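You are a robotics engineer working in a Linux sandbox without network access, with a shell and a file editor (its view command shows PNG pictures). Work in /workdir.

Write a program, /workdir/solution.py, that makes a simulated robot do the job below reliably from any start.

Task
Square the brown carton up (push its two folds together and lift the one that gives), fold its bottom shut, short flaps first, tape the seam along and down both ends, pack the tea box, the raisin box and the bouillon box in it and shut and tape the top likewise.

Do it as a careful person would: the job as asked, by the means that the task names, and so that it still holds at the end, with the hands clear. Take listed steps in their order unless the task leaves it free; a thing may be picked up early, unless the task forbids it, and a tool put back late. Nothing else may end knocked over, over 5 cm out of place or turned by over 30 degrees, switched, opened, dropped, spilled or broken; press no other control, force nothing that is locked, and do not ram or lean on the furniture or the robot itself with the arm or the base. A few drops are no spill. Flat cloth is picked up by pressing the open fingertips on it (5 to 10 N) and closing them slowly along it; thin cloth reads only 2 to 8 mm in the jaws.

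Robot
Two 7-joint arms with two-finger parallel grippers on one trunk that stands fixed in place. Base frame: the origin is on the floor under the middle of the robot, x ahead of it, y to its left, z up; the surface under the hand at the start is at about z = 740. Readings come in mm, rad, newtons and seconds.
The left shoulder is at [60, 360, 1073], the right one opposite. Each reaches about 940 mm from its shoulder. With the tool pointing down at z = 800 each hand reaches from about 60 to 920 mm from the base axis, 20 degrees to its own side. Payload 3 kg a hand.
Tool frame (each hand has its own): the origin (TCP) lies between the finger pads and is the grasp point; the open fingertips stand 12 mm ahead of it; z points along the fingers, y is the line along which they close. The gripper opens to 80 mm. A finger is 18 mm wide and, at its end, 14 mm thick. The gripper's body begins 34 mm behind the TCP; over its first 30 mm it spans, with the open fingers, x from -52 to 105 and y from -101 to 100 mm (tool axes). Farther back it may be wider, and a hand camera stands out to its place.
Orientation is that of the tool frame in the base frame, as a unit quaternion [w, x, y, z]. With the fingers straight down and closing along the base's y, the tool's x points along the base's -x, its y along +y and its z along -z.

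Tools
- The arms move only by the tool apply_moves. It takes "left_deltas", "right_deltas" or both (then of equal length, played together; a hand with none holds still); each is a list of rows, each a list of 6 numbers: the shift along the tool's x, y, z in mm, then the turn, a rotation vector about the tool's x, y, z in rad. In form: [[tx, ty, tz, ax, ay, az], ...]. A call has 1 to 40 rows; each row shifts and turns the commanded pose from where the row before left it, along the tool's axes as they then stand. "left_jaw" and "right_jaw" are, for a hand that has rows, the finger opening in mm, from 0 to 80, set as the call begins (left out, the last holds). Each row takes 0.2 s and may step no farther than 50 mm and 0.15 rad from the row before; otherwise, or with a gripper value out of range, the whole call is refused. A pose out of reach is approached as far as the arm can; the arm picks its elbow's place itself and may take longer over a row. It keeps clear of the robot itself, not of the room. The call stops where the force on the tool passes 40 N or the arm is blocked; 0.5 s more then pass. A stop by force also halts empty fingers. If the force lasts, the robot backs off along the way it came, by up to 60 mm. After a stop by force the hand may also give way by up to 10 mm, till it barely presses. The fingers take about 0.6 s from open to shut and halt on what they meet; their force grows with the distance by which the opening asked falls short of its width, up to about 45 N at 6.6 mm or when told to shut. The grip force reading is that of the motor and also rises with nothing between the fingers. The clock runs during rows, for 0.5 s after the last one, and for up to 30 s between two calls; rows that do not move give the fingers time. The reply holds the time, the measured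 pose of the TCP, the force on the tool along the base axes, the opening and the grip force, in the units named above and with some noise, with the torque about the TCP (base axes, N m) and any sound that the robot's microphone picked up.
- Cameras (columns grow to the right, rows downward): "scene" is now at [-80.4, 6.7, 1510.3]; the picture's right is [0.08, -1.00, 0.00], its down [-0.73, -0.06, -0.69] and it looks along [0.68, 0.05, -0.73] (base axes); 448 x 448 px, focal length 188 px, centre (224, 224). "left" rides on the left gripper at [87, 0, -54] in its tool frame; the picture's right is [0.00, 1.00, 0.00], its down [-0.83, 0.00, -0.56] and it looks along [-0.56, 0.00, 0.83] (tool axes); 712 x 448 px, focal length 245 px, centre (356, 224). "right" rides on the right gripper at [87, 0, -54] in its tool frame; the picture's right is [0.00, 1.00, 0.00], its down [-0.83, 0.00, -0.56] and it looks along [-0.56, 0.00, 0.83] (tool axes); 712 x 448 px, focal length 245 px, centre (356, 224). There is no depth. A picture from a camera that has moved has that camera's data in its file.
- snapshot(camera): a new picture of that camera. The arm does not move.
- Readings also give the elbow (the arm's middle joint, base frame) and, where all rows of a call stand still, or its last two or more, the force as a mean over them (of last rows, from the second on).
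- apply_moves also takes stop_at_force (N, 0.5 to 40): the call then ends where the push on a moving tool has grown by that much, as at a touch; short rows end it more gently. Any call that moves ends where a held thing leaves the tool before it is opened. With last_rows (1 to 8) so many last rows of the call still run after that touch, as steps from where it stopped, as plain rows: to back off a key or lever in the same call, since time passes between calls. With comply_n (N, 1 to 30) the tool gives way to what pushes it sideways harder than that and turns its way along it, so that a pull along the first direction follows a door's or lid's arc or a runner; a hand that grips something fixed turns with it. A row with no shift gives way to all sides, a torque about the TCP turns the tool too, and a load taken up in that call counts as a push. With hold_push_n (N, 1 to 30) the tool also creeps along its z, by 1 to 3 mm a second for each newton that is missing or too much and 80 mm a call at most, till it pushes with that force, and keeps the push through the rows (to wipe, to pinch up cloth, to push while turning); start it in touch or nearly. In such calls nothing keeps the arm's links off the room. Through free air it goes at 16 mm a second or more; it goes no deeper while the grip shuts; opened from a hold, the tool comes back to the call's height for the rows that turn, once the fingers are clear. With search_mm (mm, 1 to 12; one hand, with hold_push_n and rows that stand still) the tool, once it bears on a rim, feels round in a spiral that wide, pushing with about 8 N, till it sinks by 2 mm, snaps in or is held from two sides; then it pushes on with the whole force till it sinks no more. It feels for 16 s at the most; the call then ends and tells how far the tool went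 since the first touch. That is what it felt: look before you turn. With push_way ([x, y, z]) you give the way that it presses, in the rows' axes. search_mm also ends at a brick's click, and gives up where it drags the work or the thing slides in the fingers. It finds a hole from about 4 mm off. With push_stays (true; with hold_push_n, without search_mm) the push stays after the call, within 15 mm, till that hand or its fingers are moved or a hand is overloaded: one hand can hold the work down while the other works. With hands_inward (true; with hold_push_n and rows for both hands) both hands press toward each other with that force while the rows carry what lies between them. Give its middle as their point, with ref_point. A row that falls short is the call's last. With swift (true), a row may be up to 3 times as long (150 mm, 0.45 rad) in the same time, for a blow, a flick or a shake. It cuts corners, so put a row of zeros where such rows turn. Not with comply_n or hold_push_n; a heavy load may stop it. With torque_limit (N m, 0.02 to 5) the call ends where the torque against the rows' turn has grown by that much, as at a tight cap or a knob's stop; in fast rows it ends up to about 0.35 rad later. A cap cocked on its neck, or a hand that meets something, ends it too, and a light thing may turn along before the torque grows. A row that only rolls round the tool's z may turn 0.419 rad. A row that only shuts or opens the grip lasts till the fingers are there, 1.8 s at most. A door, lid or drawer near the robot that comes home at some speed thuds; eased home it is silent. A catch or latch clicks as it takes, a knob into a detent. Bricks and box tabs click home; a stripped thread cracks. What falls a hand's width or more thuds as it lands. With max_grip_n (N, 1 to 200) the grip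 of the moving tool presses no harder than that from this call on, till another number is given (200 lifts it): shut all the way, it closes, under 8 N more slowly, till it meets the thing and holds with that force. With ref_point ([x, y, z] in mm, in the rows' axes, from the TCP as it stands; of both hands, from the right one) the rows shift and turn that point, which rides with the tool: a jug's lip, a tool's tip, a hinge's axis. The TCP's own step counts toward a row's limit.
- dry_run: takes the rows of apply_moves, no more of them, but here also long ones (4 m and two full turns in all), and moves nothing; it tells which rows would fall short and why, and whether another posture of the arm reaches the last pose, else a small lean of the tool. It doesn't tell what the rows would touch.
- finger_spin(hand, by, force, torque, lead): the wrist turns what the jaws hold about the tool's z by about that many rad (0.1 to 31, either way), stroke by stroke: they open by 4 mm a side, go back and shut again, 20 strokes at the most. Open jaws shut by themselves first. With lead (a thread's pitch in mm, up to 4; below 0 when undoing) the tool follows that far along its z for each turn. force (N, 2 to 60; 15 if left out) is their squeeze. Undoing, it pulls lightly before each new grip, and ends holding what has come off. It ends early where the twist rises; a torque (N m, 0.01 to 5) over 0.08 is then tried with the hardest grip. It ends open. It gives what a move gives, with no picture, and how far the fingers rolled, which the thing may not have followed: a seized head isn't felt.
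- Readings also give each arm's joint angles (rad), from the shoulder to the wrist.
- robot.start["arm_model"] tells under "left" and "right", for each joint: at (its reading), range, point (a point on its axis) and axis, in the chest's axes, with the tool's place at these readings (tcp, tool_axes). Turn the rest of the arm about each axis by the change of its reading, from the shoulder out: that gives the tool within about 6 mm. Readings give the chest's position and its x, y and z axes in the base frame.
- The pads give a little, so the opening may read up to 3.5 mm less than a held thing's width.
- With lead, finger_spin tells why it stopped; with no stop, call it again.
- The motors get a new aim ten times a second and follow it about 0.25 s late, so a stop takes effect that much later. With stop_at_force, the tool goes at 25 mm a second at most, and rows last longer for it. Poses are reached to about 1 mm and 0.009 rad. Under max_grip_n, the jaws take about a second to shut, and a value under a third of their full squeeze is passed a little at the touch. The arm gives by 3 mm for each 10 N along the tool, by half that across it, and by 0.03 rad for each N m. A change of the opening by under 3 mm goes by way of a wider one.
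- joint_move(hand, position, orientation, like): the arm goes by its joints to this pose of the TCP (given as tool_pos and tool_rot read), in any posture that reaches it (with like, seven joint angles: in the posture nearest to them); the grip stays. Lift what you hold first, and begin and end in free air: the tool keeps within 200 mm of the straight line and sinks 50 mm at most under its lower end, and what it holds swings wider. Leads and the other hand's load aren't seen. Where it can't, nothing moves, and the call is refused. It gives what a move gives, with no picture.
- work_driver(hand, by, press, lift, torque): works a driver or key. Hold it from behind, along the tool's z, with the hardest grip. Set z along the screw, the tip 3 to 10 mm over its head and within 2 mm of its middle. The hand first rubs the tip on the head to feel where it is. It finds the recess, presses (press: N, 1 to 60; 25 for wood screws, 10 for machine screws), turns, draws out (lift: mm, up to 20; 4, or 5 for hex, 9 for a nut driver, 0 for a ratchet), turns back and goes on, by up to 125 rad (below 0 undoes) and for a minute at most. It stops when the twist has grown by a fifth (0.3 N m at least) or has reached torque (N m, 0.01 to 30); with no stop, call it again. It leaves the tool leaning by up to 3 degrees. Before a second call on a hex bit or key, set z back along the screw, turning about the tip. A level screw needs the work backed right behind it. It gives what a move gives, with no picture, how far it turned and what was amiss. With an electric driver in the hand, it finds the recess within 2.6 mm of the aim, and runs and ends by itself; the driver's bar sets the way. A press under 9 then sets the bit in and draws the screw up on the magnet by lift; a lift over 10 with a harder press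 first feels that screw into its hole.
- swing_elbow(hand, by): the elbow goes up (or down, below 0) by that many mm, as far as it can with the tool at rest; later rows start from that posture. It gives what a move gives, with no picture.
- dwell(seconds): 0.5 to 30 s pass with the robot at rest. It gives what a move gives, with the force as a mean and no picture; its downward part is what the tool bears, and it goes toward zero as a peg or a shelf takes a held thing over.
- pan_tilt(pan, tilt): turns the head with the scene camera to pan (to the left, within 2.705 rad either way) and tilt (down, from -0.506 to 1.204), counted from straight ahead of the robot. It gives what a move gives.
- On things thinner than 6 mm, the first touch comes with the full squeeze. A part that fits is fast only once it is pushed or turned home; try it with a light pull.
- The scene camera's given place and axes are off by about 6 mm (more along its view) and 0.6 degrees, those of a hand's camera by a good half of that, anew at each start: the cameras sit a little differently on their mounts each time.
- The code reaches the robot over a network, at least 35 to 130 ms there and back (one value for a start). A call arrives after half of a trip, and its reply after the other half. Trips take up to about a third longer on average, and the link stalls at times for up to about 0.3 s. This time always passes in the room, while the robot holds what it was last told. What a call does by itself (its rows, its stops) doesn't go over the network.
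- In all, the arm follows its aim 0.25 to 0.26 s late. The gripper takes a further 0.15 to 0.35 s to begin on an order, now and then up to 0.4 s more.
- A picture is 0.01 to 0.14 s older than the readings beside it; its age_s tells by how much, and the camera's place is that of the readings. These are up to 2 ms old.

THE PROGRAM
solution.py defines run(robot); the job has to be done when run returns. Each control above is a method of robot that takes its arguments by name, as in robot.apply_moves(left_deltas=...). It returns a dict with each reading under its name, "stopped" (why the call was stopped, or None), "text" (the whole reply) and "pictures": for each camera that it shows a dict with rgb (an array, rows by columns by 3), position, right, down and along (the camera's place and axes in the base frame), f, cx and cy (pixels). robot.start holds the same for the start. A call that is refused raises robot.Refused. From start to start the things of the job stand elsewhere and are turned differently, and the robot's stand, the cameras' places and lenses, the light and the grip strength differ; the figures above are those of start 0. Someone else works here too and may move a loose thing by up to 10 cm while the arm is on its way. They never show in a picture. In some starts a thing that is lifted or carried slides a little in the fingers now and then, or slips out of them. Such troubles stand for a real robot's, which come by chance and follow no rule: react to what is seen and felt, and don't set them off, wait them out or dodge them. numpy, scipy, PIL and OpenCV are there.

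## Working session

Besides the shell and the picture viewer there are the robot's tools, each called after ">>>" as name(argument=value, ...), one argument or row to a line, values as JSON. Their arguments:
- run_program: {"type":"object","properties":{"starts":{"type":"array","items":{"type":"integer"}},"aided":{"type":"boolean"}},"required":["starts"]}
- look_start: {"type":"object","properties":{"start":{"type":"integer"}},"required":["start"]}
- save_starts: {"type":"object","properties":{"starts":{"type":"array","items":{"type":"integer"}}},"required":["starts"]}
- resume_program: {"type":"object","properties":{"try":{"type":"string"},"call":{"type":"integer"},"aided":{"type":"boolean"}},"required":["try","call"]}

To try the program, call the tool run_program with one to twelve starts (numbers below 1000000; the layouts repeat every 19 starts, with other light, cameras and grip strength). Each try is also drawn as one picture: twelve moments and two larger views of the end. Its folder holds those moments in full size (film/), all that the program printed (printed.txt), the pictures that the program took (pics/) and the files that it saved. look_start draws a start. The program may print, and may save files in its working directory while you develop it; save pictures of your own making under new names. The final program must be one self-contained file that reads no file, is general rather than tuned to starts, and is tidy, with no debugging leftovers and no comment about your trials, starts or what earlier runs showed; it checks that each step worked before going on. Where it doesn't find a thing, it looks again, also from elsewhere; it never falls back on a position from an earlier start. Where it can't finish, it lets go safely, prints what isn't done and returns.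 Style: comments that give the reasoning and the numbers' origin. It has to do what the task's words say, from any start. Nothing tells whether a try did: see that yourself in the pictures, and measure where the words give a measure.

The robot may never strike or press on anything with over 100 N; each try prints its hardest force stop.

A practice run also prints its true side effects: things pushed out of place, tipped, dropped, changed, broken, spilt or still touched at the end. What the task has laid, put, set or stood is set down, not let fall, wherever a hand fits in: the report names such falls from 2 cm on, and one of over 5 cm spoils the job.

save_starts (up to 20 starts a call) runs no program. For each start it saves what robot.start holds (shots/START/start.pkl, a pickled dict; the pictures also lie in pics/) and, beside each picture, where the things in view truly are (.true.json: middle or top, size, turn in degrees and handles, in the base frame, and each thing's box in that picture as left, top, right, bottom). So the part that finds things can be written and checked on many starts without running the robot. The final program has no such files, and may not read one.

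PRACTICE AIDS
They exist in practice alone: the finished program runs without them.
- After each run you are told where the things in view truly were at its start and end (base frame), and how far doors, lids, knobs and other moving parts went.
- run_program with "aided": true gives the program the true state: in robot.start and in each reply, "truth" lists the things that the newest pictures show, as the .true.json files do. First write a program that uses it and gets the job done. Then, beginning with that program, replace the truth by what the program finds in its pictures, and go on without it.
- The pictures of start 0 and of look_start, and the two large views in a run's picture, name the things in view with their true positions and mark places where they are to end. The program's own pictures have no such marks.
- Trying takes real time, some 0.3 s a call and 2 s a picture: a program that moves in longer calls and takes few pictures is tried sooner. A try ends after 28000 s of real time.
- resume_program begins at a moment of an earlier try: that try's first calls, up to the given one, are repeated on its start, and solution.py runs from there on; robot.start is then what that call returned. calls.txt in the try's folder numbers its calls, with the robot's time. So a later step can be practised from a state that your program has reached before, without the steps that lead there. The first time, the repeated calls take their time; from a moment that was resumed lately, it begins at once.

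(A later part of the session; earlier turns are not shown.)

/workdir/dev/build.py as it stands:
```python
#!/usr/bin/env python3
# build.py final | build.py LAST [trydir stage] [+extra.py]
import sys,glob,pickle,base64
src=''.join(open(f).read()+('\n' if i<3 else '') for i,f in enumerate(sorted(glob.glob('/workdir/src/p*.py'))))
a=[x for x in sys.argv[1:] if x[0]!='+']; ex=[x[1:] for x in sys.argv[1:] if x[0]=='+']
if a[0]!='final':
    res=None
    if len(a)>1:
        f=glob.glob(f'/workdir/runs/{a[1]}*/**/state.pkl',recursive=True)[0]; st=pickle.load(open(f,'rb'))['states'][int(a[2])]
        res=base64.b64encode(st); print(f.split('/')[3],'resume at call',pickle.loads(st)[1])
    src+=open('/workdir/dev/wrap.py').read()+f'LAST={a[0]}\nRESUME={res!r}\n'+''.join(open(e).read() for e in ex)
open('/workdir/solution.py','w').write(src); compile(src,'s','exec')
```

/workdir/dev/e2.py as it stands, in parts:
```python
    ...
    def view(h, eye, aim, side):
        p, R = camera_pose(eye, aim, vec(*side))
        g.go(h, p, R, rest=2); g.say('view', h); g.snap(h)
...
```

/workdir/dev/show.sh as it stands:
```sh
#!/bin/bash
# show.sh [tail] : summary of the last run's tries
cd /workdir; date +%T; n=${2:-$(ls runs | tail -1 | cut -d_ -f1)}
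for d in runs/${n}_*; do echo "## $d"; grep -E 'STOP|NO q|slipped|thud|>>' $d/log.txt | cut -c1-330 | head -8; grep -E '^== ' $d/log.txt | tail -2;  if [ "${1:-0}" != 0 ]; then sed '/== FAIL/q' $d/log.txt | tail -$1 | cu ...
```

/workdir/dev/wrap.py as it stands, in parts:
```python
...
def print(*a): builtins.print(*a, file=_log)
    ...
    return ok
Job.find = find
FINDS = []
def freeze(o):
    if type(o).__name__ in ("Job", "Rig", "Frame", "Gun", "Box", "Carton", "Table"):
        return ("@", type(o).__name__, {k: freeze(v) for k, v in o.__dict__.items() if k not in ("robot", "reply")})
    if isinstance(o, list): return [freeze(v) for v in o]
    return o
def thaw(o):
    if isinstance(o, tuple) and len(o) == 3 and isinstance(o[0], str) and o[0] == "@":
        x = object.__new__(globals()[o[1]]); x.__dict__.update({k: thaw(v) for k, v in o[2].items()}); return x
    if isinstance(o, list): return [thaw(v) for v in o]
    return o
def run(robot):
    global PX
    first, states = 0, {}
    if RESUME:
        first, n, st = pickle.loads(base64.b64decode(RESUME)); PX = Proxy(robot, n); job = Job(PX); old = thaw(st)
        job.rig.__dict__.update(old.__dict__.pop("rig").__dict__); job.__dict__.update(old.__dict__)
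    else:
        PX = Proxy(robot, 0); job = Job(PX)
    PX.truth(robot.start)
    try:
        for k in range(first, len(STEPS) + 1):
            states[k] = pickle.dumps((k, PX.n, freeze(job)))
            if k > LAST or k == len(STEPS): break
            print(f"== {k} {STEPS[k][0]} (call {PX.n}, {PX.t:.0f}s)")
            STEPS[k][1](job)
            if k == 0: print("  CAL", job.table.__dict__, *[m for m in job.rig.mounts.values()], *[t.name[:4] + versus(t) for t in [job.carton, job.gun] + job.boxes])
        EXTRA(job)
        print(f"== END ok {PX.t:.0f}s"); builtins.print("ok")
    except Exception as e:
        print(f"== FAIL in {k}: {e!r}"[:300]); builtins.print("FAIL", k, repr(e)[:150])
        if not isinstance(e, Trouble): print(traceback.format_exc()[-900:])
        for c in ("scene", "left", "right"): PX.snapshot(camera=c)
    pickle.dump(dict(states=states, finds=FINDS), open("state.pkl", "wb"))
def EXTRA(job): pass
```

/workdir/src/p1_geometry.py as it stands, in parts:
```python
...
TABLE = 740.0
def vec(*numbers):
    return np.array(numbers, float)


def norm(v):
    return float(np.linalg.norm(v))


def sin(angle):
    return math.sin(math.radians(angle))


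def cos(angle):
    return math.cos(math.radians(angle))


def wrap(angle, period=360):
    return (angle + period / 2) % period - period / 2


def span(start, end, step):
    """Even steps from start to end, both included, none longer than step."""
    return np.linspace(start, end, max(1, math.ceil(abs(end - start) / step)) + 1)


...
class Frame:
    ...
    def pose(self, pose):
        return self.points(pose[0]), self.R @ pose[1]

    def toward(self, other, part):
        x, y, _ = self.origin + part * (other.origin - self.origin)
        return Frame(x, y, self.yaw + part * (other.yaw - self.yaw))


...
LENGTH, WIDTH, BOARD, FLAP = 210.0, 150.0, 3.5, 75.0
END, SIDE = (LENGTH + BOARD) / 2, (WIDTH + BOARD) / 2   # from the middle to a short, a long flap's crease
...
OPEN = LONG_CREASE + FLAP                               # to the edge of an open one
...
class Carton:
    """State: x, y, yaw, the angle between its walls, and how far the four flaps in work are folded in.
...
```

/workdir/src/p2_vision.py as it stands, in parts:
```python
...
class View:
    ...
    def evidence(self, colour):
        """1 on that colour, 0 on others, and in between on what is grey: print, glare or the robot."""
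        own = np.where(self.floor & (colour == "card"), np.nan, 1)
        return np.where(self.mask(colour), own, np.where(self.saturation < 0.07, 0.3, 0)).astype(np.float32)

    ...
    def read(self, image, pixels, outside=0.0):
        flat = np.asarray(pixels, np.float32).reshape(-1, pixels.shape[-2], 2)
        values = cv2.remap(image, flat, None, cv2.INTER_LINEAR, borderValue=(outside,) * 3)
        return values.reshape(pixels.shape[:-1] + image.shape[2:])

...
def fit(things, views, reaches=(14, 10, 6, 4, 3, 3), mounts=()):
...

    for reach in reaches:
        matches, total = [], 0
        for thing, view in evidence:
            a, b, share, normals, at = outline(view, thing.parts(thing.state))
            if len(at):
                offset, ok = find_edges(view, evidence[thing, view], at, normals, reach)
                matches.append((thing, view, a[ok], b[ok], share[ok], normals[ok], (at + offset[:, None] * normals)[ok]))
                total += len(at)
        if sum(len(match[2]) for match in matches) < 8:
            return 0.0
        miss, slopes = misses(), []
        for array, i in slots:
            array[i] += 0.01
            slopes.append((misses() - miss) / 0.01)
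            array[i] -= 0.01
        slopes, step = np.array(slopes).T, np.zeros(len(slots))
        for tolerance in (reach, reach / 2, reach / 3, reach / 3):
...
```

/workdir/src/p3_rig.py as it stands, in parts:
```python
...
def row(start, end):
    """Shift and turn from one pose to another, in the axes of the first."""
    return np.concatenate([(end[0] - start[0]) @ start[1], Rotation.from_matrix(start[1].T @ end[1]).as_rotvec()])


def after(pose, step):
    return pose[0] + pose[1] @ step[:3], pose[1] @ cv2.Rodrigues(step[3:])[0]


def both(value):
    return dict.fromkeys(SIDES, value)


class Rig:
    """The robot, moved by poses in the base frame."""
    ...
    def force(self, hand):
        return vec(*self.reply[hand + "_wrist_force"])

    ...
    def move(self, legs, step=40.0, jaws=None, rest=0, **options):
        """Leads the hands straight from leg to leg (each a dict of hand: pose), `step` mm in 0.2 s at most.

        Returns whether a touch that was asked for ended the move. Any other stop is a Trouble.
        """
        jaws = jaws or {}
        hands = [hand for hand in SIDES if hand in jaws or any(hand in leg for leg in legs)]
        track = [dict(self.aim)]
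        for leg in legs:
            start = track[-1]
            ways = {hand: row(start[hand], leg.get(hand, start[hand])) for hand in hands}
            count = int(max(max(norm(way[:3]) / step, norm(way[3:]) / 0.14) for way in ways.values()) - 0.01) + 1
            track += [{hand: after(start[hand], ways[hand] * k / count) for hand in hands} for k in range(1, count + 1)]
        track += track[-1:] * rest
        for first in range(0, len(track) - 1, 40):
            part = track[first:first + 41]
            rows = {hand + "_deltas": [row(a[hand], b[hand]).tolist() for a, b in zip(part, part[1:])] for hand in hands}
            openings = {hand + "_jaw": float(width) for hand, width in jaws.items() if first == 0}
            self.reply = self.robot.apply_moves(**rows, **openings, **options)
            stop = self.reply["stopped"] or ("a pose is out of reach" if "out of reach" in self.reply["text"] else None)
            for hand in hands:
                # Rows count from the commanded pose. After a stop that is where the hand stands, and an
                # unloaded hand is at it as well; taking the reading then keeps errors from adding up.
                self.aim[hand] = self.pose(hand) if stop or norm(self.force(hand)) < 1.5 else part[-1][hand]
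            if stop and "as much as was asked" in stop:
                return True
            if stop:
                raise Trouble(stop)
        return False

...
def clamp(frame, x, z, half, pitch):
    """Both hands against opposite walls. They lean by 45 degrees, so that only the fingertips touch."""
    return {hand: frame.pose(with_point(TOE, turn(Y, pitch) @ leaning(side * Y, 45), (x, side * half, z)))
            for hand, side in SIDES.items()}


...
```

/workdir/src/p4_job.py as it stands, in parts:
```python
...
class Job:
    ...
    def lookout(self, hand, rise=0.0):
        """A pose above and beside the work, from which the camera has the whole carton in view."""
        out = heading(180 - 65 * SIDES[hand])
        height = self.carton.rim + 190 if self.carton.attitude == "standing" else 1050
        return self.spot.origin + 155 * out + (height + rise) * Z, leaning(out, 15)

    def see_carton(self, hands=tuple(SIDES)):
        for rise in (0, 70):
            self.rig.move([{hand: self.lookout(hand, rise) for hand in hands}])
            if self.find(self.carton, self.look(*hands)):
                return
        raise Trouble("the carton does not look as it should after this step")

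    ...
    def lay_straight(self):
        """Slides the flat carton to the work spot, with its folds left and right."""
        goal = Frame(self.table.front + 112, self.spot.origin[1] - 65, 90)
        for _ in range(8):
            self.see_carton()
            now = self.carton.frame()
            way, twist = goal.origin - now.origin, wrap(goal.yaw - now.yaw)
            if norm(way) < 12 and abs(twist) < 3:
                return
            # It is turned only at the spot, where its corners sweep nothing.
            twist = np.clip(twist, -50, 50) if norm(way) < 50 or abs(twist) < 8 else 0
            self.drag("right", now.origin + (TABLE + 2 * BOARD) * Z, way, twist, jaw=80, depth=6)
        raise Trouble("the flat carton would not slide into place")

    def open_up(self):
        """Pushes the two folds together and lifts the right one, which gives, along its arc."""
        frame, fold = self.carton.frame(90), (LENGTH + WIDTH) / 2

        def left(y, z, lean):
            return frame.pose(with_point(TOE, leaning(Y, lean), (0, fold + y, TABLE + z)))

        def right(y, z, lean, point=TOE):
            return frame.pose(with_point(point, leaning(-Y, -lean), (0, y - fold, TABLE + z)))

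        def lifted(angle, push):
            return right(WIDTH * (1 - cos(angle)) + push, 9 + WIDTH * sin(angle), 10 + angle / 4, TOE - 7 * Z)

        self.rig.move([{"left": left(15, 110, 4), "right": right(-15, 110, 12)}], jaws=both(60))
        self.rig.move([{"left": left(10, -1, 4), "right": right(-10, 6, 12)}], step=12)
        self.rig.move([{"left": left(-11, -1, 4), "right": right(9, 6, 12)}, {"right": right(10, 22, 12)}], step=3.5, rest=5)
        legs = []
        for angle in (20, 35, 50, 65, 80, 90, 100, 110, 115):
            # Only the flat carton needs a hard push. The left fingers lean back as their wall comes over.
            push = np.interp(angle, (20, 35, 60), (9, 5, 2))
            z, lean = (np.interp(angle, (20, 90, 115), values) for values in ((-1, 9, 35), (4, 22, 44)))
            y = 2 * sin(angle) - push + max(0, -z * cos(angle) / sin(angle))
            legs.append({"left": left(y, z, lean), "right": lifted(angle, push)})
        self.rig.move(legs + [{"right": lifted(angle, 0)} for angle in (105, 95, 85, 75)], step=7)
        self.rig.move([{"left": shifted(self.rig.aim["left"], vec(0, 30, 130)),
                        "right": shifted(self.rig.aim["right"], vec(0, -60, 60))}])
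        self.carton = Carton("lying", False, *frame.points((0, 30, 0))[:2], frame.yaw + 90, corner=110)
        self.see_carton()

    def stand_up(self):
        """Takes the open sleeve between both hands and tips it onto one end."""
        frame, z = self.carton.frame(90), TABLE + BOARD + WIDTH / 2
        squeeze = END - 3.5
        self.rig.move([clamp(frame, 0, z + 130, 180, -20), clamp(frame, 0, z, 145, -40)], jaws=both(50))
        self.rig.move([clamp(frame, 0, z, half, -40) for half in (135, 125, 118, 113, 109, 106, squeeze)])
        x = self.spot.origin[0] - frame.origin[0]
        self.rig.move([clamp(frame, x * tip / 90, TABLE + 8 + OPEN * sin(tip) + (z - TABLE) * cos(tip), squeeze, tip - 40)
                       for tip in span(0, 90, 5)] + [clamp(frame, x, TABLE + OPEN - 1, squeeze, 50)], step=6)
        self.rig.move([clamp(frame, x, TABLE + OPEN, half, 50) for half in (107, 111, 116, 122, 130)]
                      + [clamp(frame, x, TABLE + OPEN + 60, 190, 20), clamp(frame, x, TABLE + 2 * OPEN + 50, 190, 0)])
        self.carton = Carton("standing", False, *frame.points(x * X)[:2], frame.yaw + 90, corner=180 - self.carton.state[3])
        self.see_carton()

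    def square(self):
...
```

>>> run_program(
  starts=[0,6],
  aided=true,
)

```text
start 0: the program ran to its end; ended at 120 s after 77 calls; force stops 1, the hardest at 40 N; side effects: none; picture: runs/043_start0/film.png
truly, at the start (base frame, mm): brown carton middle [747.0, -211.0, 742.0], turned -86.0 degrees; tea box middle [683.0, 53.0, 760.0], turned -179.0 degrees; brown carton inside top [703.0, -215.0, 818.0], turned -86.0 degrees; raisin box middle [811.0, -19.0, 755.0], turned 80.0 degrees; bouillon box middle [698.0, 194.0, 756.0], turned -52.0 degrees; brown carton back bottom flap middle [670.0, -368.0, 751.0], turned to 0.0 degrees (shut 90.0, open 0.0); brown carton front bottom flap middle [658.0, -218.0, 742.0], turned to 0.0 degrees (shut 90.0, open 0.0); brown carton back wall middle [759.0, -361.0, 751.0], turned to 178.0 degrees (shut 90.0, open 0.0); brown carton left bottom flap middle [660.0, -188.0, 748.0], turned to 0.0 degrees (shut 90.0, open 0.0); brown carton left wall middle [745.0, -181.0, 748.0], turned to 2.0 degrees (shut 90.0, open 0.0); brown carton back top flap middle [847.0, -354.0, 751.0], turned to 0.0 degrees (shut 90.0, open 0.0); brown carton front top flap middle [836.0, -205.0, 742.0], turned to 0.0 degrees (shut 90.0, open 0.0); brown carton left top flap middle [829.0, -175.0, 748.0], turned to 0.0 degrees (shut 90.0, open 0.0); red tape gun middle [754.0, -616.0, 769.0], turned 10.0 degrees
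truly, at the end (base frame, mm): brown carton middle [640.0, -18.0, 742.0], turned -89.0 degrees; tea box middle [573.0, 333.0, 760.0], turned 90.0 degrees; brown carton inside top [595.0, -19.0, 818.0], turned -89.0 degrees; raisin box middle [703.0, 341.0, 755.0], turned 90.0 degrees; bouillon box middle [641.0, 255.0, 756.0], turned -90.0 degrees; brown carton right wall middle [645.0, -198.0, 744.0], turned to 2.0 degrees (shut 90.0, open 0.0); brown carton left wall middle [639.0, 12.0, 748.0], turned to 2.0 degrees (shut 90.0, open 0.0); brown carton back wall middle [644.0, -168.0, 751.0], turned to 178.0 degrees (shut 90.0, open 0.0); brown carton right bottom flap middle [560.0, -200.0, 744.0], turned to -0.0 degrees (shut 90.0, open 0.0); brown carton right top flap middle [729.0, -196.0, 744.0], turned to 0.0 degrees (shut 90.0, open 0.0); brown carton left bottom flap middle [554.0, 10.0, 748.0], turned to 0.0 degrees (shut 90.0, open 0.0); brown carton left top flap middle [724.0, 14.0, 748.0], turned to 0.0 degrees (shut 90.0, open 0.0); brown carton back bottom flap middle [555.0, -170.0, 751.0], turned to 0.0 degrees (shut 90.0, open 0.0); brown carton back top flap middle [733.0, -166.0, 751.0], turned to 0.0 degrees (shut 90.0, open 0.0); brown carton front bottom flap middle [551.0, -20.0, 742.0], turned to 0.1 degrees (shut 90.0, open 0.0); brown carton front top flap middle [729.0, -16.0, 742.0], turned to 0.1 degrees (shut 90.0, open 0.0)
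truly, parts that move: brown carton back bottom flap turns from 90 (shut) to 0 (open) degrees: 0 at the start, 0 to 0 on the way, 0 at the end; brown carton front bottom flap turns from 90 (shut) to 0 (open) degrees: 0 at the start, 0 to 0.1 on the way, 0.1 at the end; brown carton back wall turns from 90 (shut) to 0 (open) degrees: 178 at the start, 178 to 178 on the way, 178 at the end; brown carton left bottom flap turns from 90 (shut) to 0 (open) degrees: 0 at the start, 0 to 0 on the way, 0 at the end; brown carton left wall turns from 90 (shut) to 0 (open) degrees: 2 at the start, 2 to 2 on the way, 2 at the end; brown carton back top flap turns from 90 (shut) to 0 (open) degrees: 0 at the start, 0 to 0 on the way, 0 at the end; brown carton front top flap turns from 90 (shut) to 0 (open) degrees: 0 at the start, 0 to 0.1 on the way, 0.1 at the end; brown carton left top flap turns from 90 (shut) to 0 (open) degrees: 0 at the start, 0 to 0 on the way, 0 at the end
FAIL 3 Trouble('stopped in row 10 (left hand): the force on the tool passed its limit at 40 N (the readings are from after the stop); the commanded pose is n

start 6: the program ran to its end; ended at 97 s after 66 calls; force stops 1, the hardest at 40 N; side effects: none; picture: runs/043_start6/film.png
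truly, at the start (base frame, mm): brown carton middle [665.0, -10.0, 742.0], turned -94.0 degrees; tea box middle [907.0, 113.0, 760.0], turned -10.0 degrees; brown carton inside top [620.0, -6.0, 818.0], turned -94.0 degrees; raisin box middle [873.0, 258.0, 755.0], turned 142.0 degrees; bouillon box middle [665.0, 231.0, 756.0], turned 61.0 degrees; brown carton back wall middle [653.0, -159.0, 751.0], turned to 178.0 degrees (shut 90.0, open 0.0); brown carton back bottom flap middle [565.0, -152.0, 751.0], turned to 0.0 degrees (shut 90.0, open 0.0); brown carton back top flap middle [742.0, -166.0, 751.0], turned to 0.0 degrees (shut 90.0, open 0.0); brown carton front bottom flap middle [576.0, -3.0, 742.0], turned to 0.0 degrees (shut 90.0, open 0.0); brown carton left wall middle [667.0, 20.0, 748.0], turned to 2.0 degrees (shut 90.0, open 0.0); brown carton left bottom flap middle [582.0, 27.0, 748.0], turned to 0.0 degrees (shut 90.0, open 0.0); brown carton front top flap middle [753.0, -17.0, 742.0], turned to 0.0 degrees (shut 90.0, open 0.0); brown carton left top flap middle [752.0, 14.0, 748.0], turned to 0.0 degrees (shut 90.0, open 0.0); red tape gun middle [775.0, -449.0, 769.0], turned 34.0 degrees
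truly, at the end (base frame, mm): brown carton middle [642.0, -22.0, 742.0], turned -90.0 degrees; tea box middle [648.0, 423.0, 760.0], turned -90.0 degrees; brown carton inside top [598.0, -22.0, 818.0], turned -90.0 degrees; raisin box middle [574.0, 323.0, 755.0], turned 90.0 degrees; bouillon box middle [569.0, 420.0, 756.0], turned 90.0 degrees; brown carton right wall middle [641.0, -202.0, 744.0], turned to 2.0 degrees (shut 90.0, open 0.0); brown carton left wall middle [643.0, 8.0, 748.0], turned to 2.0 degrees (shut 90.0, open 0.0); brown carton back wall middle [642.0, -172.0, 751.0], turned to 178.0 degrees (shut 90.0, open 0.0); brown carton right top flap middle [726.0, -203.0, 744.0], turned to -0.0 degrees (shut 90.0, open 0.0); brown carton left top flap middle [728.0, 7.0, 748.0], turned to 0.0 degrees (shut 90.0, open 0.0); brown carton left bottom flap middle [558.0, 8.0, 748.0], turned to 0.0 degrees (shut 90.0, open 0.0); brown carton right bottom flap middle [556.0, -202.0, 744.0], turned to -0.0 degrees (shut 90.0, open 0.0); brown carton back top flap middle [730.0, -173.0, 751.0], turned to 0.0 degrees (shut 90.0, open 0.0); brown carton back bottom flap middle [553.0, -172.0, 751.0], turned to 0.0 degrees (shut 90.0, open 0.0); brown carton front top flap middle [731.0, -23.0, 742.0], turned to 0.1 degrees (shut 90.0, open 0.0); brown carton front bottom flap middle [554.0, -22.0, 742.0], turned to 0.1 degrees (shut 90.0, open 0.0)
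truly, parts that move: brown carton back wall turns from 90 (shut) to 0 (open) degrees: 178 at the start, 178 to 178 on the way, 178 at the end; brown carton back bottom flap turns from 90 (shut) to 0 (open) degrees: 0 at the start, 0 to 0 on the way, 0 at the end; brown carton back top flap turns from 90 (shut) to 0 (open) degrees: 0 at the start, 0 to 0 on the way, 0 at the end; brown carton front bottom flap turns from 90 (shut) to 0 (open) degrees: 0 at the start, 0 to 0.1 on the way, 0.1 at the end; brown carton left wall turns from 90 (shut) to 0 (open) degrees: 2 at the start, 2 to 2 on the way, 2 at the end; brown carton left bottom flap turns from 90 (shut) to 0 (open) degrees: 0 at the start, 0 to 0 on the way, 0 at the end; brown carton front top flap turns from 90 (shut) to 0 (open) degrees: 0 at the start, 0 to 0.1 on the way, 0.1 at the end; brown carton left top flap turns from 90 (shut) to 0 (open) degrees: 0 at the start, 0 to 0 on the way, 0 at the end
FAIL 3 Trouble('stopped in row 3 (left hand): the force on the tool passed its limit at 40 N (the readings are from after the stop); the commanded pose is no
```

```bash
cd /workdir; dev/show.sh; cut -c1-200 runs/*_start0/log.txt 2>/dev/null | tail -1; n=$(ls runs | tail -1 | cut -d_ -f1); cut -c1-180 runs/${n}_start0/log.txt | tail -n +16 | head -150
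```

```text
17:49:02
## runs/043_start0
 #74 120s open_up L(636,106,753)w60 R(647,-290,762)w60 STOP stopped in row 10 (left hand): the force on the tool passed its limit at 40 N (the readings are from after the stop); the commanded pose is now the measured one
== 3 open the carton (call 72, 114s)
== FAIL in 3: Trouble('stopped in row 10 (left hand): the force on the tool passed its limit at 40 N (the readings are from after the stop); the commanded pose is now the measured one')
## runs/043_start6
 #63 97s open_up L(643,101,753)w60 R(644,-291,762)w60 STOP stopped in row 3 (left hand): the force on the tool passed its limit at 40 N (the readings are from after the stop); the commanded pose is now the measured one
== 3 open the carton (call 60, 90s)
== FAIL in 3: Trouble('stopped in row 3 (left hand): the force on the tool passed its limit at 40 N (the readings are from after the stop); the commanded pose is now the measured one')
 #77 120s run pic24 right
  CAL {'front': 530.0, 'left': 390.0} [-1.2  0.8  4.8 -0.5 -0.   0.3] [-1.7 -0.3  0.8 -0.   0.   0.2] cart err(0.8 0.4 0.3) tape err(-2.8 -0.2 1.1) rais err(-0.7 0.6 0.0) boui err(
== 1 make room (call 9, 7s)
 #10 14s hover L(684,53,883)w80
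 #11 14s hover pic7 left
  FIND#11 tea box ok q[0.96] (684,54,182) err(0.8 0.7 0.5)
 #12 16s take L(682,54,817)w72
 #13 18s take L(685,54,772)w72
 #14 20s take L(685,54,772)w54 | tea(683,54,760)y-179 
 #15 21s take L(684,52,831)w55 | tea(682,52,819)y-179 
 #16 24s put L(574,330,814)w55 | tea(574,333,802)y90 
 #17 27s put L(574,330,772)w55 TOUCH | tea(573,333,760)y90 
 #18 28s put L(574,330,772)w70
 #19 29s put L(572,330,882)w70
 #20 29s park pic8 left
  FIND#20 tea box ok q[1.0] (574,332,90) err(1.2 -1.3 -0.2)
 #21 31s hover L(698,192,874)w80
 #22 31s hover pic9 left
  FIND#22 bouillon box ok q[1.0] (699,193,128) err(1.2 -0.8 -0.5)
 #23 32s take L(699,192,809)w61
 #24 35s take L(698,194,763)w61
 #25 36s take L(698,194,763)w45
 #26 38s take L(699,193,823)w45 | bouillon(700,193,816)y-52 
 #27 39s put L(639,258,806)w45 | bouillon(639,257,798)y-89 
 #28 42s put L(641,256,763)w45 TOUCH | bouillon(641,255,756)y-90 
 #29 43s put L(641,256,763)w61
 #30 44s put L(641,257,873)w61
 #31 44s park pic10 left
  FIND#31 bouillon box ok q[1.0] (641,255,90) err(0.2 -0.4 0.1)
 #32 47s hover L(756,8,890)w80
 #33 47s hover pic11 left
  FIND#33 raisin box ok q[0.8] (813,-20,79) err(1.6 -0.7 -0.5)
 #34 49s drag L(815,-26,844)w0
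 #35 52s drag L(816,-25,785)w0 TOUCH | raisin(812,-20,755)y80 
 #36 55s drag L(747,-27,784)F(2,0,5)w0 | raisin(743,-22,755)y80 
 #37 56s drag L(742,-26,890)w0 | raisin(742,-22,755)y80 
 #38 59s hover L(745,-20,873)w80
 #39 59s hover pic12 left
  FIND#39 raisin box ok q[0.89] (743,-23,80) err(0.7 -1.1 0.1)
 #40 60s take L(745,-24,808)w70
 #41 62s take L(741,-23,761)w70
 #42 64s take L(741,-22,760)w54 | raisin(741,-22,755)y80 
 #43 65s take L(744,-21,823)w54 | raisin(744,-20,817)y80 
 #44 68s put L(706,340,805)w54 | raisin(706,341,799)y90 
 #45 71s put L(703,340,761)w54 TOUCH | raisin(703,341,755)y90 
 #46 72s put L(703,340,761)w70
 #47 74s put L(702,339,869)w70
 #48 74s park pic13 left
  FIND#48 raisin box ok q[1.0] (704,339,90) err(0.7 -1.5 -0.5)
== 2 lay the carton straight (call 48, 74s)
 #49 77s see_carton L(580,112,1052)w70 R(582,-171,1049)w0
 #50 77s see_carton pic14 left
 #51 77s see_carton pic15 right
  FIND#51 carton ok q[0.96] (752,-286,95,178,0,0,0,0) err(-0.3 0.1 0.6)
 #52 80s drag R(760,-282,822)w80 | leaflet(1079,-270,873)y-90 
 #53 83s drag R(760,-282,765)w80 TOUCH | carton(748,-211,742)y-86 
 #54 88s drag R(652,-95,764)F(1,-2,7)w80 | carton(636,-34,742)y-83 
 #55 89s drag R(652,-96,869)w80 | carton(636,-33,742)y-83 
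 #56 91s see_carton L(579,110,1051)w70 R(580,-170,1050)w80
 #57 91s see_carton pic16 left
 #58 91s see_carton pic17 right
  FIND#58 carton ok q[0.0, 0.35, 0.63] (645,-107,97,178,0,0,0,0) err(0.1 0.3 -0.0)
 #59 94s drag R(656,-104,819)w80
 #60 97s drag R(654,-102,765)w80 TOUCH
 #61 100s drag R(652,-93,765)F(1,-1,7)w80 | carton(637,-25,742)y-87 
 #62 101s drag R(649,-93,870)w80 | carton(636,-25,742)y-87 
 #63 103s see_carton L(579,110,1050)w70 R(576,-170,1050)w80
 #64 103s see_carton pic18 left
 #65 103s see_carton pic19 right
  FIND#65 carton ok q[0.64] (641,-99,93,178,0,0,0,0) err(0.9 0.4 0.0)
 #66 105s drag R(651,-97,819)w80
 #67 108s drag R(650,-97,765)w80 TOUCH | carton(637,-25,742)y-87 
 #68 111s drag R(651,-90,765)F(-2,-5,13)w80 | carton(641,-18,742)y-89 
 #69 112s drag R(648,-89,866)w80 | carton(640,-18,742)y-89 
 #70 114s see_carton L(579,110,1050)w70 R(582,-171,1051)w80
 #71 114s see_carton pic20 left
 #72 114s see_carton pic21 right
  FIND#72 carton ok q[0.65] (642,-93,91,178,0,0,0,0) err(0.8 0.1 0.2)
== 3 open the carton (call 72, 114s)
 #73 117s open_up L(638,113,862)w60 R(648,-294,866)w60
 #74 120s open_up L(636,106,753)w60 R(647,-290,762)w60 STOP stopped in row 10 (left hand): the force on the tool passed its limit at 40 N (the readings are from after the stop); th
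== FAIL in 3: Trouble('stopped in row 10 (left hand): the force on the tool passed its limit at 40 N (the readings are from after the stop); the commanded pose is now the measured 
 #75 120s run pic22 scene
 #76 120s run pic23 left
 #77 120s run pic24 right
```

```bash
cd /workdir; cat > dev/ed.py <<'E'
import glob
def ed(n,*pairs):
    p=glob.glob(f'/workdir/src/p{n}*.py')[0] if isinstance(n,int) else n; s=open(p).read()
    for a,b in zip(pairs[::2],pairs[1::2]):
        if s.count(a)!=1: print('!! count',s.count(a),a[:70]); continue
        s=s.replace(a,b)
    open(p,'w').write(s)
def method(n,name,text):
    """replace a whole def (method or function) by text"""
    import re
    p=glob.glob(f'/workdir/src/p{n}*.py')[0]; L=open(p).read().split('\n')
    i=[k for k,l in enumerate(L) if re.match(rf'( {{4}})?def {name}\(',l)]
    if len(i)!=1: print('!! def',name,len(i)); return
    i=i[0]; ind=len(L[i])-len(L[i].lstrip()); j=i+1
    while j<len(L) and (not L[j].strip() or len(L[j])-len(L[j].lstrip())>ind): j+=1
    while not L[j-1].strip(): j-=1
    L[i:j]=text.strip('\n').split('\n') if text.strip() else []; open(p,'w').write('\n'.join(L))
E
cd dev; python3 - <<'E'
from ed import *
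ed(3,'''                # Rows count from the commanded pose. After a stop that is where the hand stands, and an
                # unloaded hand is at it as well; taking the reading then keeps errors from adding up.
                self.aim[hand] = self.pose(hand) if stop or norm(self.force(hand)) < 1.5 else part[-1][hand]
''','''                # Rows count from the commanded pose. After a stop that is where the hand stands. An unloaded
                # hand is within 1 mm of it, so leaning on the reading then keeps errors from adding up.
                trust = 1 if stop else vec(0.5, 0.5, 0.5, 0.1, 0.1, 0.1) * (norm(self.force(hand)) < 1.5)
                self.aim[hand] = after(part[-1][hand], trust * row(part[-1][hand], self.pose(hand)))
''')
ed(2,'''                total += len(at)
''','''                total += np.sum(np.isfinite(view.read(evidence[thing, view], at + 4 * normals)))
''',"/ total\n","/ max(total, len(miss))\n")
ed(4,'''self.rig.move([{"left": left(10, -1, 4), "right": right(-10, 6, 12)}], step=12)
''','''self.rig.move([{"left": left(10, 14, 4), "right": right(-10, 21, 12)}], step=20)
        self.rig.move([{"left": left(10, 0, 4), "right": right(-10, 6, 12)}], step=2)
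''',"left(-11, -1, 4)","left(-11, 0, 4)","((-1, 9, 35)","((0, 9, 35)",
"self.lookout(hand, rise) for hand in hands}])","self.lookout(hand, rise) for hand in hands}], jaws=dict.fromkeys(hands, 0))",
"norm(way) < 12 and abs(twist) < 3","norm(way) < 15 and abs(twist) < 5","jaw=80, depth=6","jaw=80, depth=9",
"self.spot.origin[1] - 65, 90","self.spot.origin[1] - 55, 90")
method(4,'stand_up','''
    def stand_up(self):
        """Takes the open sleeve between both hands and tips it onto one end, at the work spot."""
        frame, spot = self.carton.frame(90), self.spot
        squeeze, lying, standing = END - 3.5, BOARD + WIDTH / 2, TABLE + OPEN
        self.rig.move([clamp(frame, 0, TABLE + lying + 130, 180, -20), clamp(frame, 0, TABLE + lying, 145, -40)], jaws=both(50))
        self.rig.move([clamp(frame, 0, TABLE + lying, half, -40) for half in (135, 125, 118, 113, 109, 106, squeeze)])
        self.rig.move([clamp(frame.toward(spot, tip / 90), 0, TABLE + 8 + OPEN * sin(tip) + lying * cos(tip), squeeze, tip - 40)
                       for tip in span(0, 90, 5)] + [clamp(spot, 0, standing - 1, squeeze, 50)], step=6)
        self.rig.move([clamp(spot, 0, standing, half, 50) for half in (107, 111, 116, 122, 130)]
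                      + [clamp(spot, 0, standing + 60, 190, 20), clamp(spot, 0, standing + OPEN + 50, 190, 0)])
        self.carton = Carton("standing", False, *spot.origin[:2], 90, corner=180 - self.carton.state[3])
        self.see_carton()
''')
ed('/workdir/dev/wrap.py','''Job.find = find
''','''Job.find = find
_after = after
ERR = []
_move = Rig.move
def move(self, legs, *a, **k):
    r = _move(self, legs, *a, **k)
    if not r:
        for h, p in legs[-1].items():
            if norm(self.force(h)) < 1.5: e = row(p, self.pose(h)); ERR.append((norm(e[:3]), math.degrees(norm(e[3:]))))
    return r
Rig.move = move
''','''    pickle.dump(dict(states''','''    print("ERR", np.percentile(ERR, (50, 90, 100), axis=0).T.round(2).tolist() if ERR else "")
    pickle.dump(dict(states''')
E
./build.py 99
```

```text
(no output)
```

>>> run_program(
  starts=[12,16],
  aided=true,
)

```text
start 12: the program ran to its end; ended at 10 s after 12 calls; force stops 0; side effects: none; picture: runs/044_start12/film.png
truly, at the start (base frame, mm): brown carton middle [711.0, -83.0, 742.0], turned -82.0 degrees; tea box middle [690.0, 248.0, 760.0], turned -150.0 degrees; brown carton inside top [667.0, -89.0, 818.0], turned -82.0 degrees; raisin box middle [867.0, 195.0, 755.0], turned 22.0 degrees; bouillon box middle [687.0, 390.0, 756.0], turned -153.0 degrees; brown carton back bottom flap middle [642.0, -243.0, 751.0], turned to 0.0 degrees (shut 90.0, open 0.0); brown carton front bottom flap middle [623.0, -95.0, 742.0], turned to 0.0 degrees (shut 90.0, open 0.0); brown carton left bottom flap middle [623.0, -64.0, 748.0], turned to 0.0 degrees (shut 90.0, open 0.0); brown carton back wall middle [730.0, -232.0, 751.0], turned to 178.0 degrees (shut 90.0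, open 0.0); brown carton left wall middle [707.0, -53.0, 748.0], turned to 2.0 degrees (shut 90.0, open 0.0); brown carton back top flap middle [818.0, -220.0, 751.0], turned to 0.0 degrees (shut 90.0, open 0.0); brown carton left top flap middle [791.0, -42.0, 748.0], turned to 0.0 degrees (shut 90.0, open 0.0); brown carton front top flap middle [799.0, -71.0, 742.0], turned to 0.0 degrees (shut 90.0, open 0.0)
truly, at the end (base frame, mm): brown carton middle [711.0, -83.0, 742.0], turned -82.0 degrees; tea box middle [690.0, 248.0, 760.0], turned -150.0 degrees; brown carton inside top [667.0, -89.0, 818.0], turned -82.0 degrees; raisin box middle [867.0, 195.0, 755.0], turned 22.0 degrees; bouillon box middle [687.0, 390.0, 756.0], turned -153.0 degrees; red tape gun middle [753.0, -503.0, 769.0], turned 10.0 degrees; brown carton right bottom flap middle [650.0, -273.0, 744.0], turned to -0.0 degrees (shut 90.0, open 0.0); brown carton left wall middle [707.0, -53.0, 748.0], turned to 2.0 degrees (shut 90.0, open 0.0); brown carton right wall middle [734.0, -262.0, 744.0], turned to 2.0 degrees (shut 90.0, open 0.0); brown carton left top flap middle [791.0, -42.0, 748.0], turned to 0.0 degrees (shut 90.0, open 0.0); brown carton back bottom flap middle [642.0, -243.0, 751.0], turned to 0.0 degrees (shut 90.0, open 0.0); brown carton left bottom flap middle [623.0, -64.0, 748.0], turned to 0.0 degrees (shut 90.0, open 0.0); brown carton back wall middle [730.0, -232.0, 751.0], turned to 178.0 degrees (shut 90.0, open 0.0); brown carton right top flap middle [819.0, -250.0, 744.0], turned to -0.0 degrees (shut 90.0, open 0.0); brown carton front top flap middle [799.0, -71.0, 742.0], turned to 0.0 degrees (shut 90.0, open 0.0); brown carton front bottom flap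 middle [623.0, -95.0, 742.0], turned to 0.0 degrees (shut 90.0, open 0.0)
truly, parts that move: brown carton back bottom flap turns from 90 (shut) to 0 (open) degrees: 0 at the start, 0 to 0 on the way, 0 at the end; brown carton front bottom flap turns from 90 (shut) to 0 (open) degrees: 0 at the start, 0 to 0 on the way, 0 at the end; brown carton left bottom flap turns from 90 (shut) to 0 (open) degrees: 0 at the start, 0 to 0 on the way, 0 at the end; brown carton back wall turns from 90 (shut) to 0 (open) degrees: 178 at the start, 178 to 178 on the way, 178 at the end; brown carton left wall turns from 90 (shut) to 0 (open) degrees: 2 at the start, 2 to 2 on the way, 2 at the end; brown carton back top flap turns from 90 (shut) to 0 (open) degrees: 0 at the start, 0 to 0 on the way, 0 at the end; brown carton left top flap turns from 90 (shut) to 0 (open) degrees: 0 at the start, 0 to 0 on the way, 0 at the end; brown carton front top flap turns from 90 (shut) to 0 (open) degrees: 0 at the start, 0 to 0 on the way, 0 at the end
FAIL 0 Trouble('the tape gun is not to be seen')

start 16: the program ran to its end; ended at 324 s after 161 calls; force stops 1, the hardest at 47 N; side effects: carton back top is still touched; picture: runs/044_start16/film.png
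truly, at the start (base frame, mm): tea box middle [664.0, 102.0, 760.0], turned 87.0 degrees; brown carton inside top [704.0, -119.0, 818.0], turned -128.0 degrees; raisin box middle [790.0, 109.0, 755.0], turned 85.0 degrees; bouillon box middle [839.0, 234.0, 756.0], turned -127.0 degrees; brown carton back bottom flap middle [576.0, -209.0, 751.0], turned to 0.0 degrees (shut 90.0, open 0.0); brown carton right bottom flap middle [561.0, -235.0, 744.0], turned to -0.0 degrees (shut 90.0, open 0.0); brown carton back wall middle [646.0, -264.0, 751.0], turned to 178.0 degrees (shut 90.0, open 0.0); brown carton back top flap middle [715.0, -320.0, 751.0], turned to 0.0 degrees (shut 90.0, open 0.0); brown carton front bottom flap middle [670.0, -92.0, 742.0], turned to 0.0 degrees (shut 90.0, open 0.0); brown carton left bottom flap middle [692.0, -70.0, 748.0], turned to 0.0 degrees (shut 90.0, open 0.0); brown carton left wall middle [758.0, -123.0, 748.0], turned to 2.0 degrees (shut 90.0, open 0.0); brown carton front top flap middle [809.0, -202.0, 742.0], turned to 0.0 degrees (shut 90.0, open 0.0); brown carton left top flap middle [824.0, -176.0, 748.0], turned to 0.0 degrees (shut 90.0, open 0.0)
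truly, at the end (base frame, mm): brown carton middle [652.0, 40.0, 792.0], turned -3.0 degrees; tea box middle [574.0, 403.0, 760.0], turned 90.0 degrees; brown carton inside top [648.0, -37.0, 748.0], turned -3.0 degrees; raisin box middle [573.0, 296.0, 755.0], turned 90.0 degrees; bouillon box middle [648.0, 332.0, 756.0], turned -90.0 degrees; brown carton back top flap middle [650.0, -111.0, 881.0], turned to 4.9 degrees (shut 90.0, open 0.0); brown carton front top flap middle [652.0, 40.0, 881.0], turned to -1.1 degrees (shut 90.0, open 0.0); brown carton right top flap middle [757.0, -43.0, 877.0], turned to 0.6 degrees (shut 90.0, open 0.0); brown carton left top flap middle [544.0, -32.0, 877.0], turned to 0.0 degrees (shut 90.0, open 0.0); brown carton back bottom flap middle [652.0, -76.0, 742.0], turned to 90.3 degrees (shut 90.0, open 0.0); brown carton right wall middle [758.0, -43.0, 792.0], turned to 87.4 degrees (shut 90.0, open 0.0); brown carton left wall middle [544.0, -32.0, 792.0], turned to 87.4 degrees (shut 90.0, open 0.0); brown carton right bottom flap middle [719.0, -43.0, 746.0], turned to 90.0 degrees (shut 90.0, open 0.0); brown carton left bottom flap middle [582.0, -32.0, 746.0], turned to 90.0 degrees (shut 90.0, open 0.0); brown carton front bottom flap middle [650.0, 1.0, 742.0], turned to 90.2 degrees (shut 90.0, open 0.0); red tape gun middle [798.0, -470.0, 769.0], turned 14.0 degrees
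truly, parts that move: brown carton back bottom flap turns from 90 (shut) to 0 (open) degrees: 0 at the start, -0.8 to 90.3 on the way, 90.3 at the end; brown carton right bottom flap turns from 90 (shut) to 0 (open) degrees: -0 at the start, -0 to 113.6 on the way, 90 at the end; brown carton back wall turns from 90 (shut) to 0 (open) degrees: 178 at the start, 46.7 to 178 on the way, 92.6 at the end; brown carton back top flap turns from 90 (shut) to 0 (open) degrees: 0 at the start, -0.3 to 5.1 on the way, 4.9 at the end; brown carton front bottom flap turns from 90 (shut) to 0 (open) degrees: 0 at the start, -1.2 to 90.3 on the way, 90.2 at the end; brown carton left bottom flap turns from 90 (shut) to 0 (open) degrees: 0 at the start, 0 to 113.6 on the way, 90 at the end; brown carton left wall turns from 90 (shut) to 0 (open) degrees: 2 at the start, 2 to 133.4 on the way, 87.4 at the end; brown carton front top flap turns from 90 (shut) to 0 (open) degrees: 0 at the start, -1.1 to 1.9 on the way, -1.1 at the end
FAIL 9 Trouble('stopped in row 7 (left hand): the force on the tool passed its limit at 47 N (the readings are from after the stop) (hand on the other arm);
```

```bash
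cd /workdir; dev/show.sh;  n=$(ls runs | tail -1 | cut -d_ -f1); grep ERR runs/${n}*/log.txt; sed -n '/== 3/,$p' runs/${n}_start12/log.txt | grep -v 'pic[0-9]* [a-z]*$' | cut -c1-180 | head -150
```

```text
17:54:14
## runs/044_start12
  FIND#9 tape gun NO q[np.float64(0.44)] (0,0,0) err(-753.0 503.0 -10.0)
== 0 find the things (call 0, 0s)
== FAIL in 0: Trouble('the tape gun is not to be seen')
## runs/044_start16
 #158 324s bend L(657,12,932)F(-4,2,4)w70 STOP stopped in row 7 (left hand): the force on the tool passed its limit at 47 N (the readings are from after the stop) (hand on the other arm); the commanded pose is now the measured one | carton(652,38,792)y-3t90 Bt=5 
== 9 spread the top flaps (call 153, 312s)
== FAIL in 9: Trouble('stopped in row 7 (left hand): the force on the tool passed its limit at 47 N (the readings are from after the stop) (hand on the other arm); the commanded pose is now the measured one')
runs/044_start12/log.txt:ERR [[0.9, 1.24, 1.36], [0.26, 0.33, 0.36]]
runs/044_start16/log.txt:ERR [[1.45, 2.72, 4.39], [0.23, 0.42, 0.61]]
```

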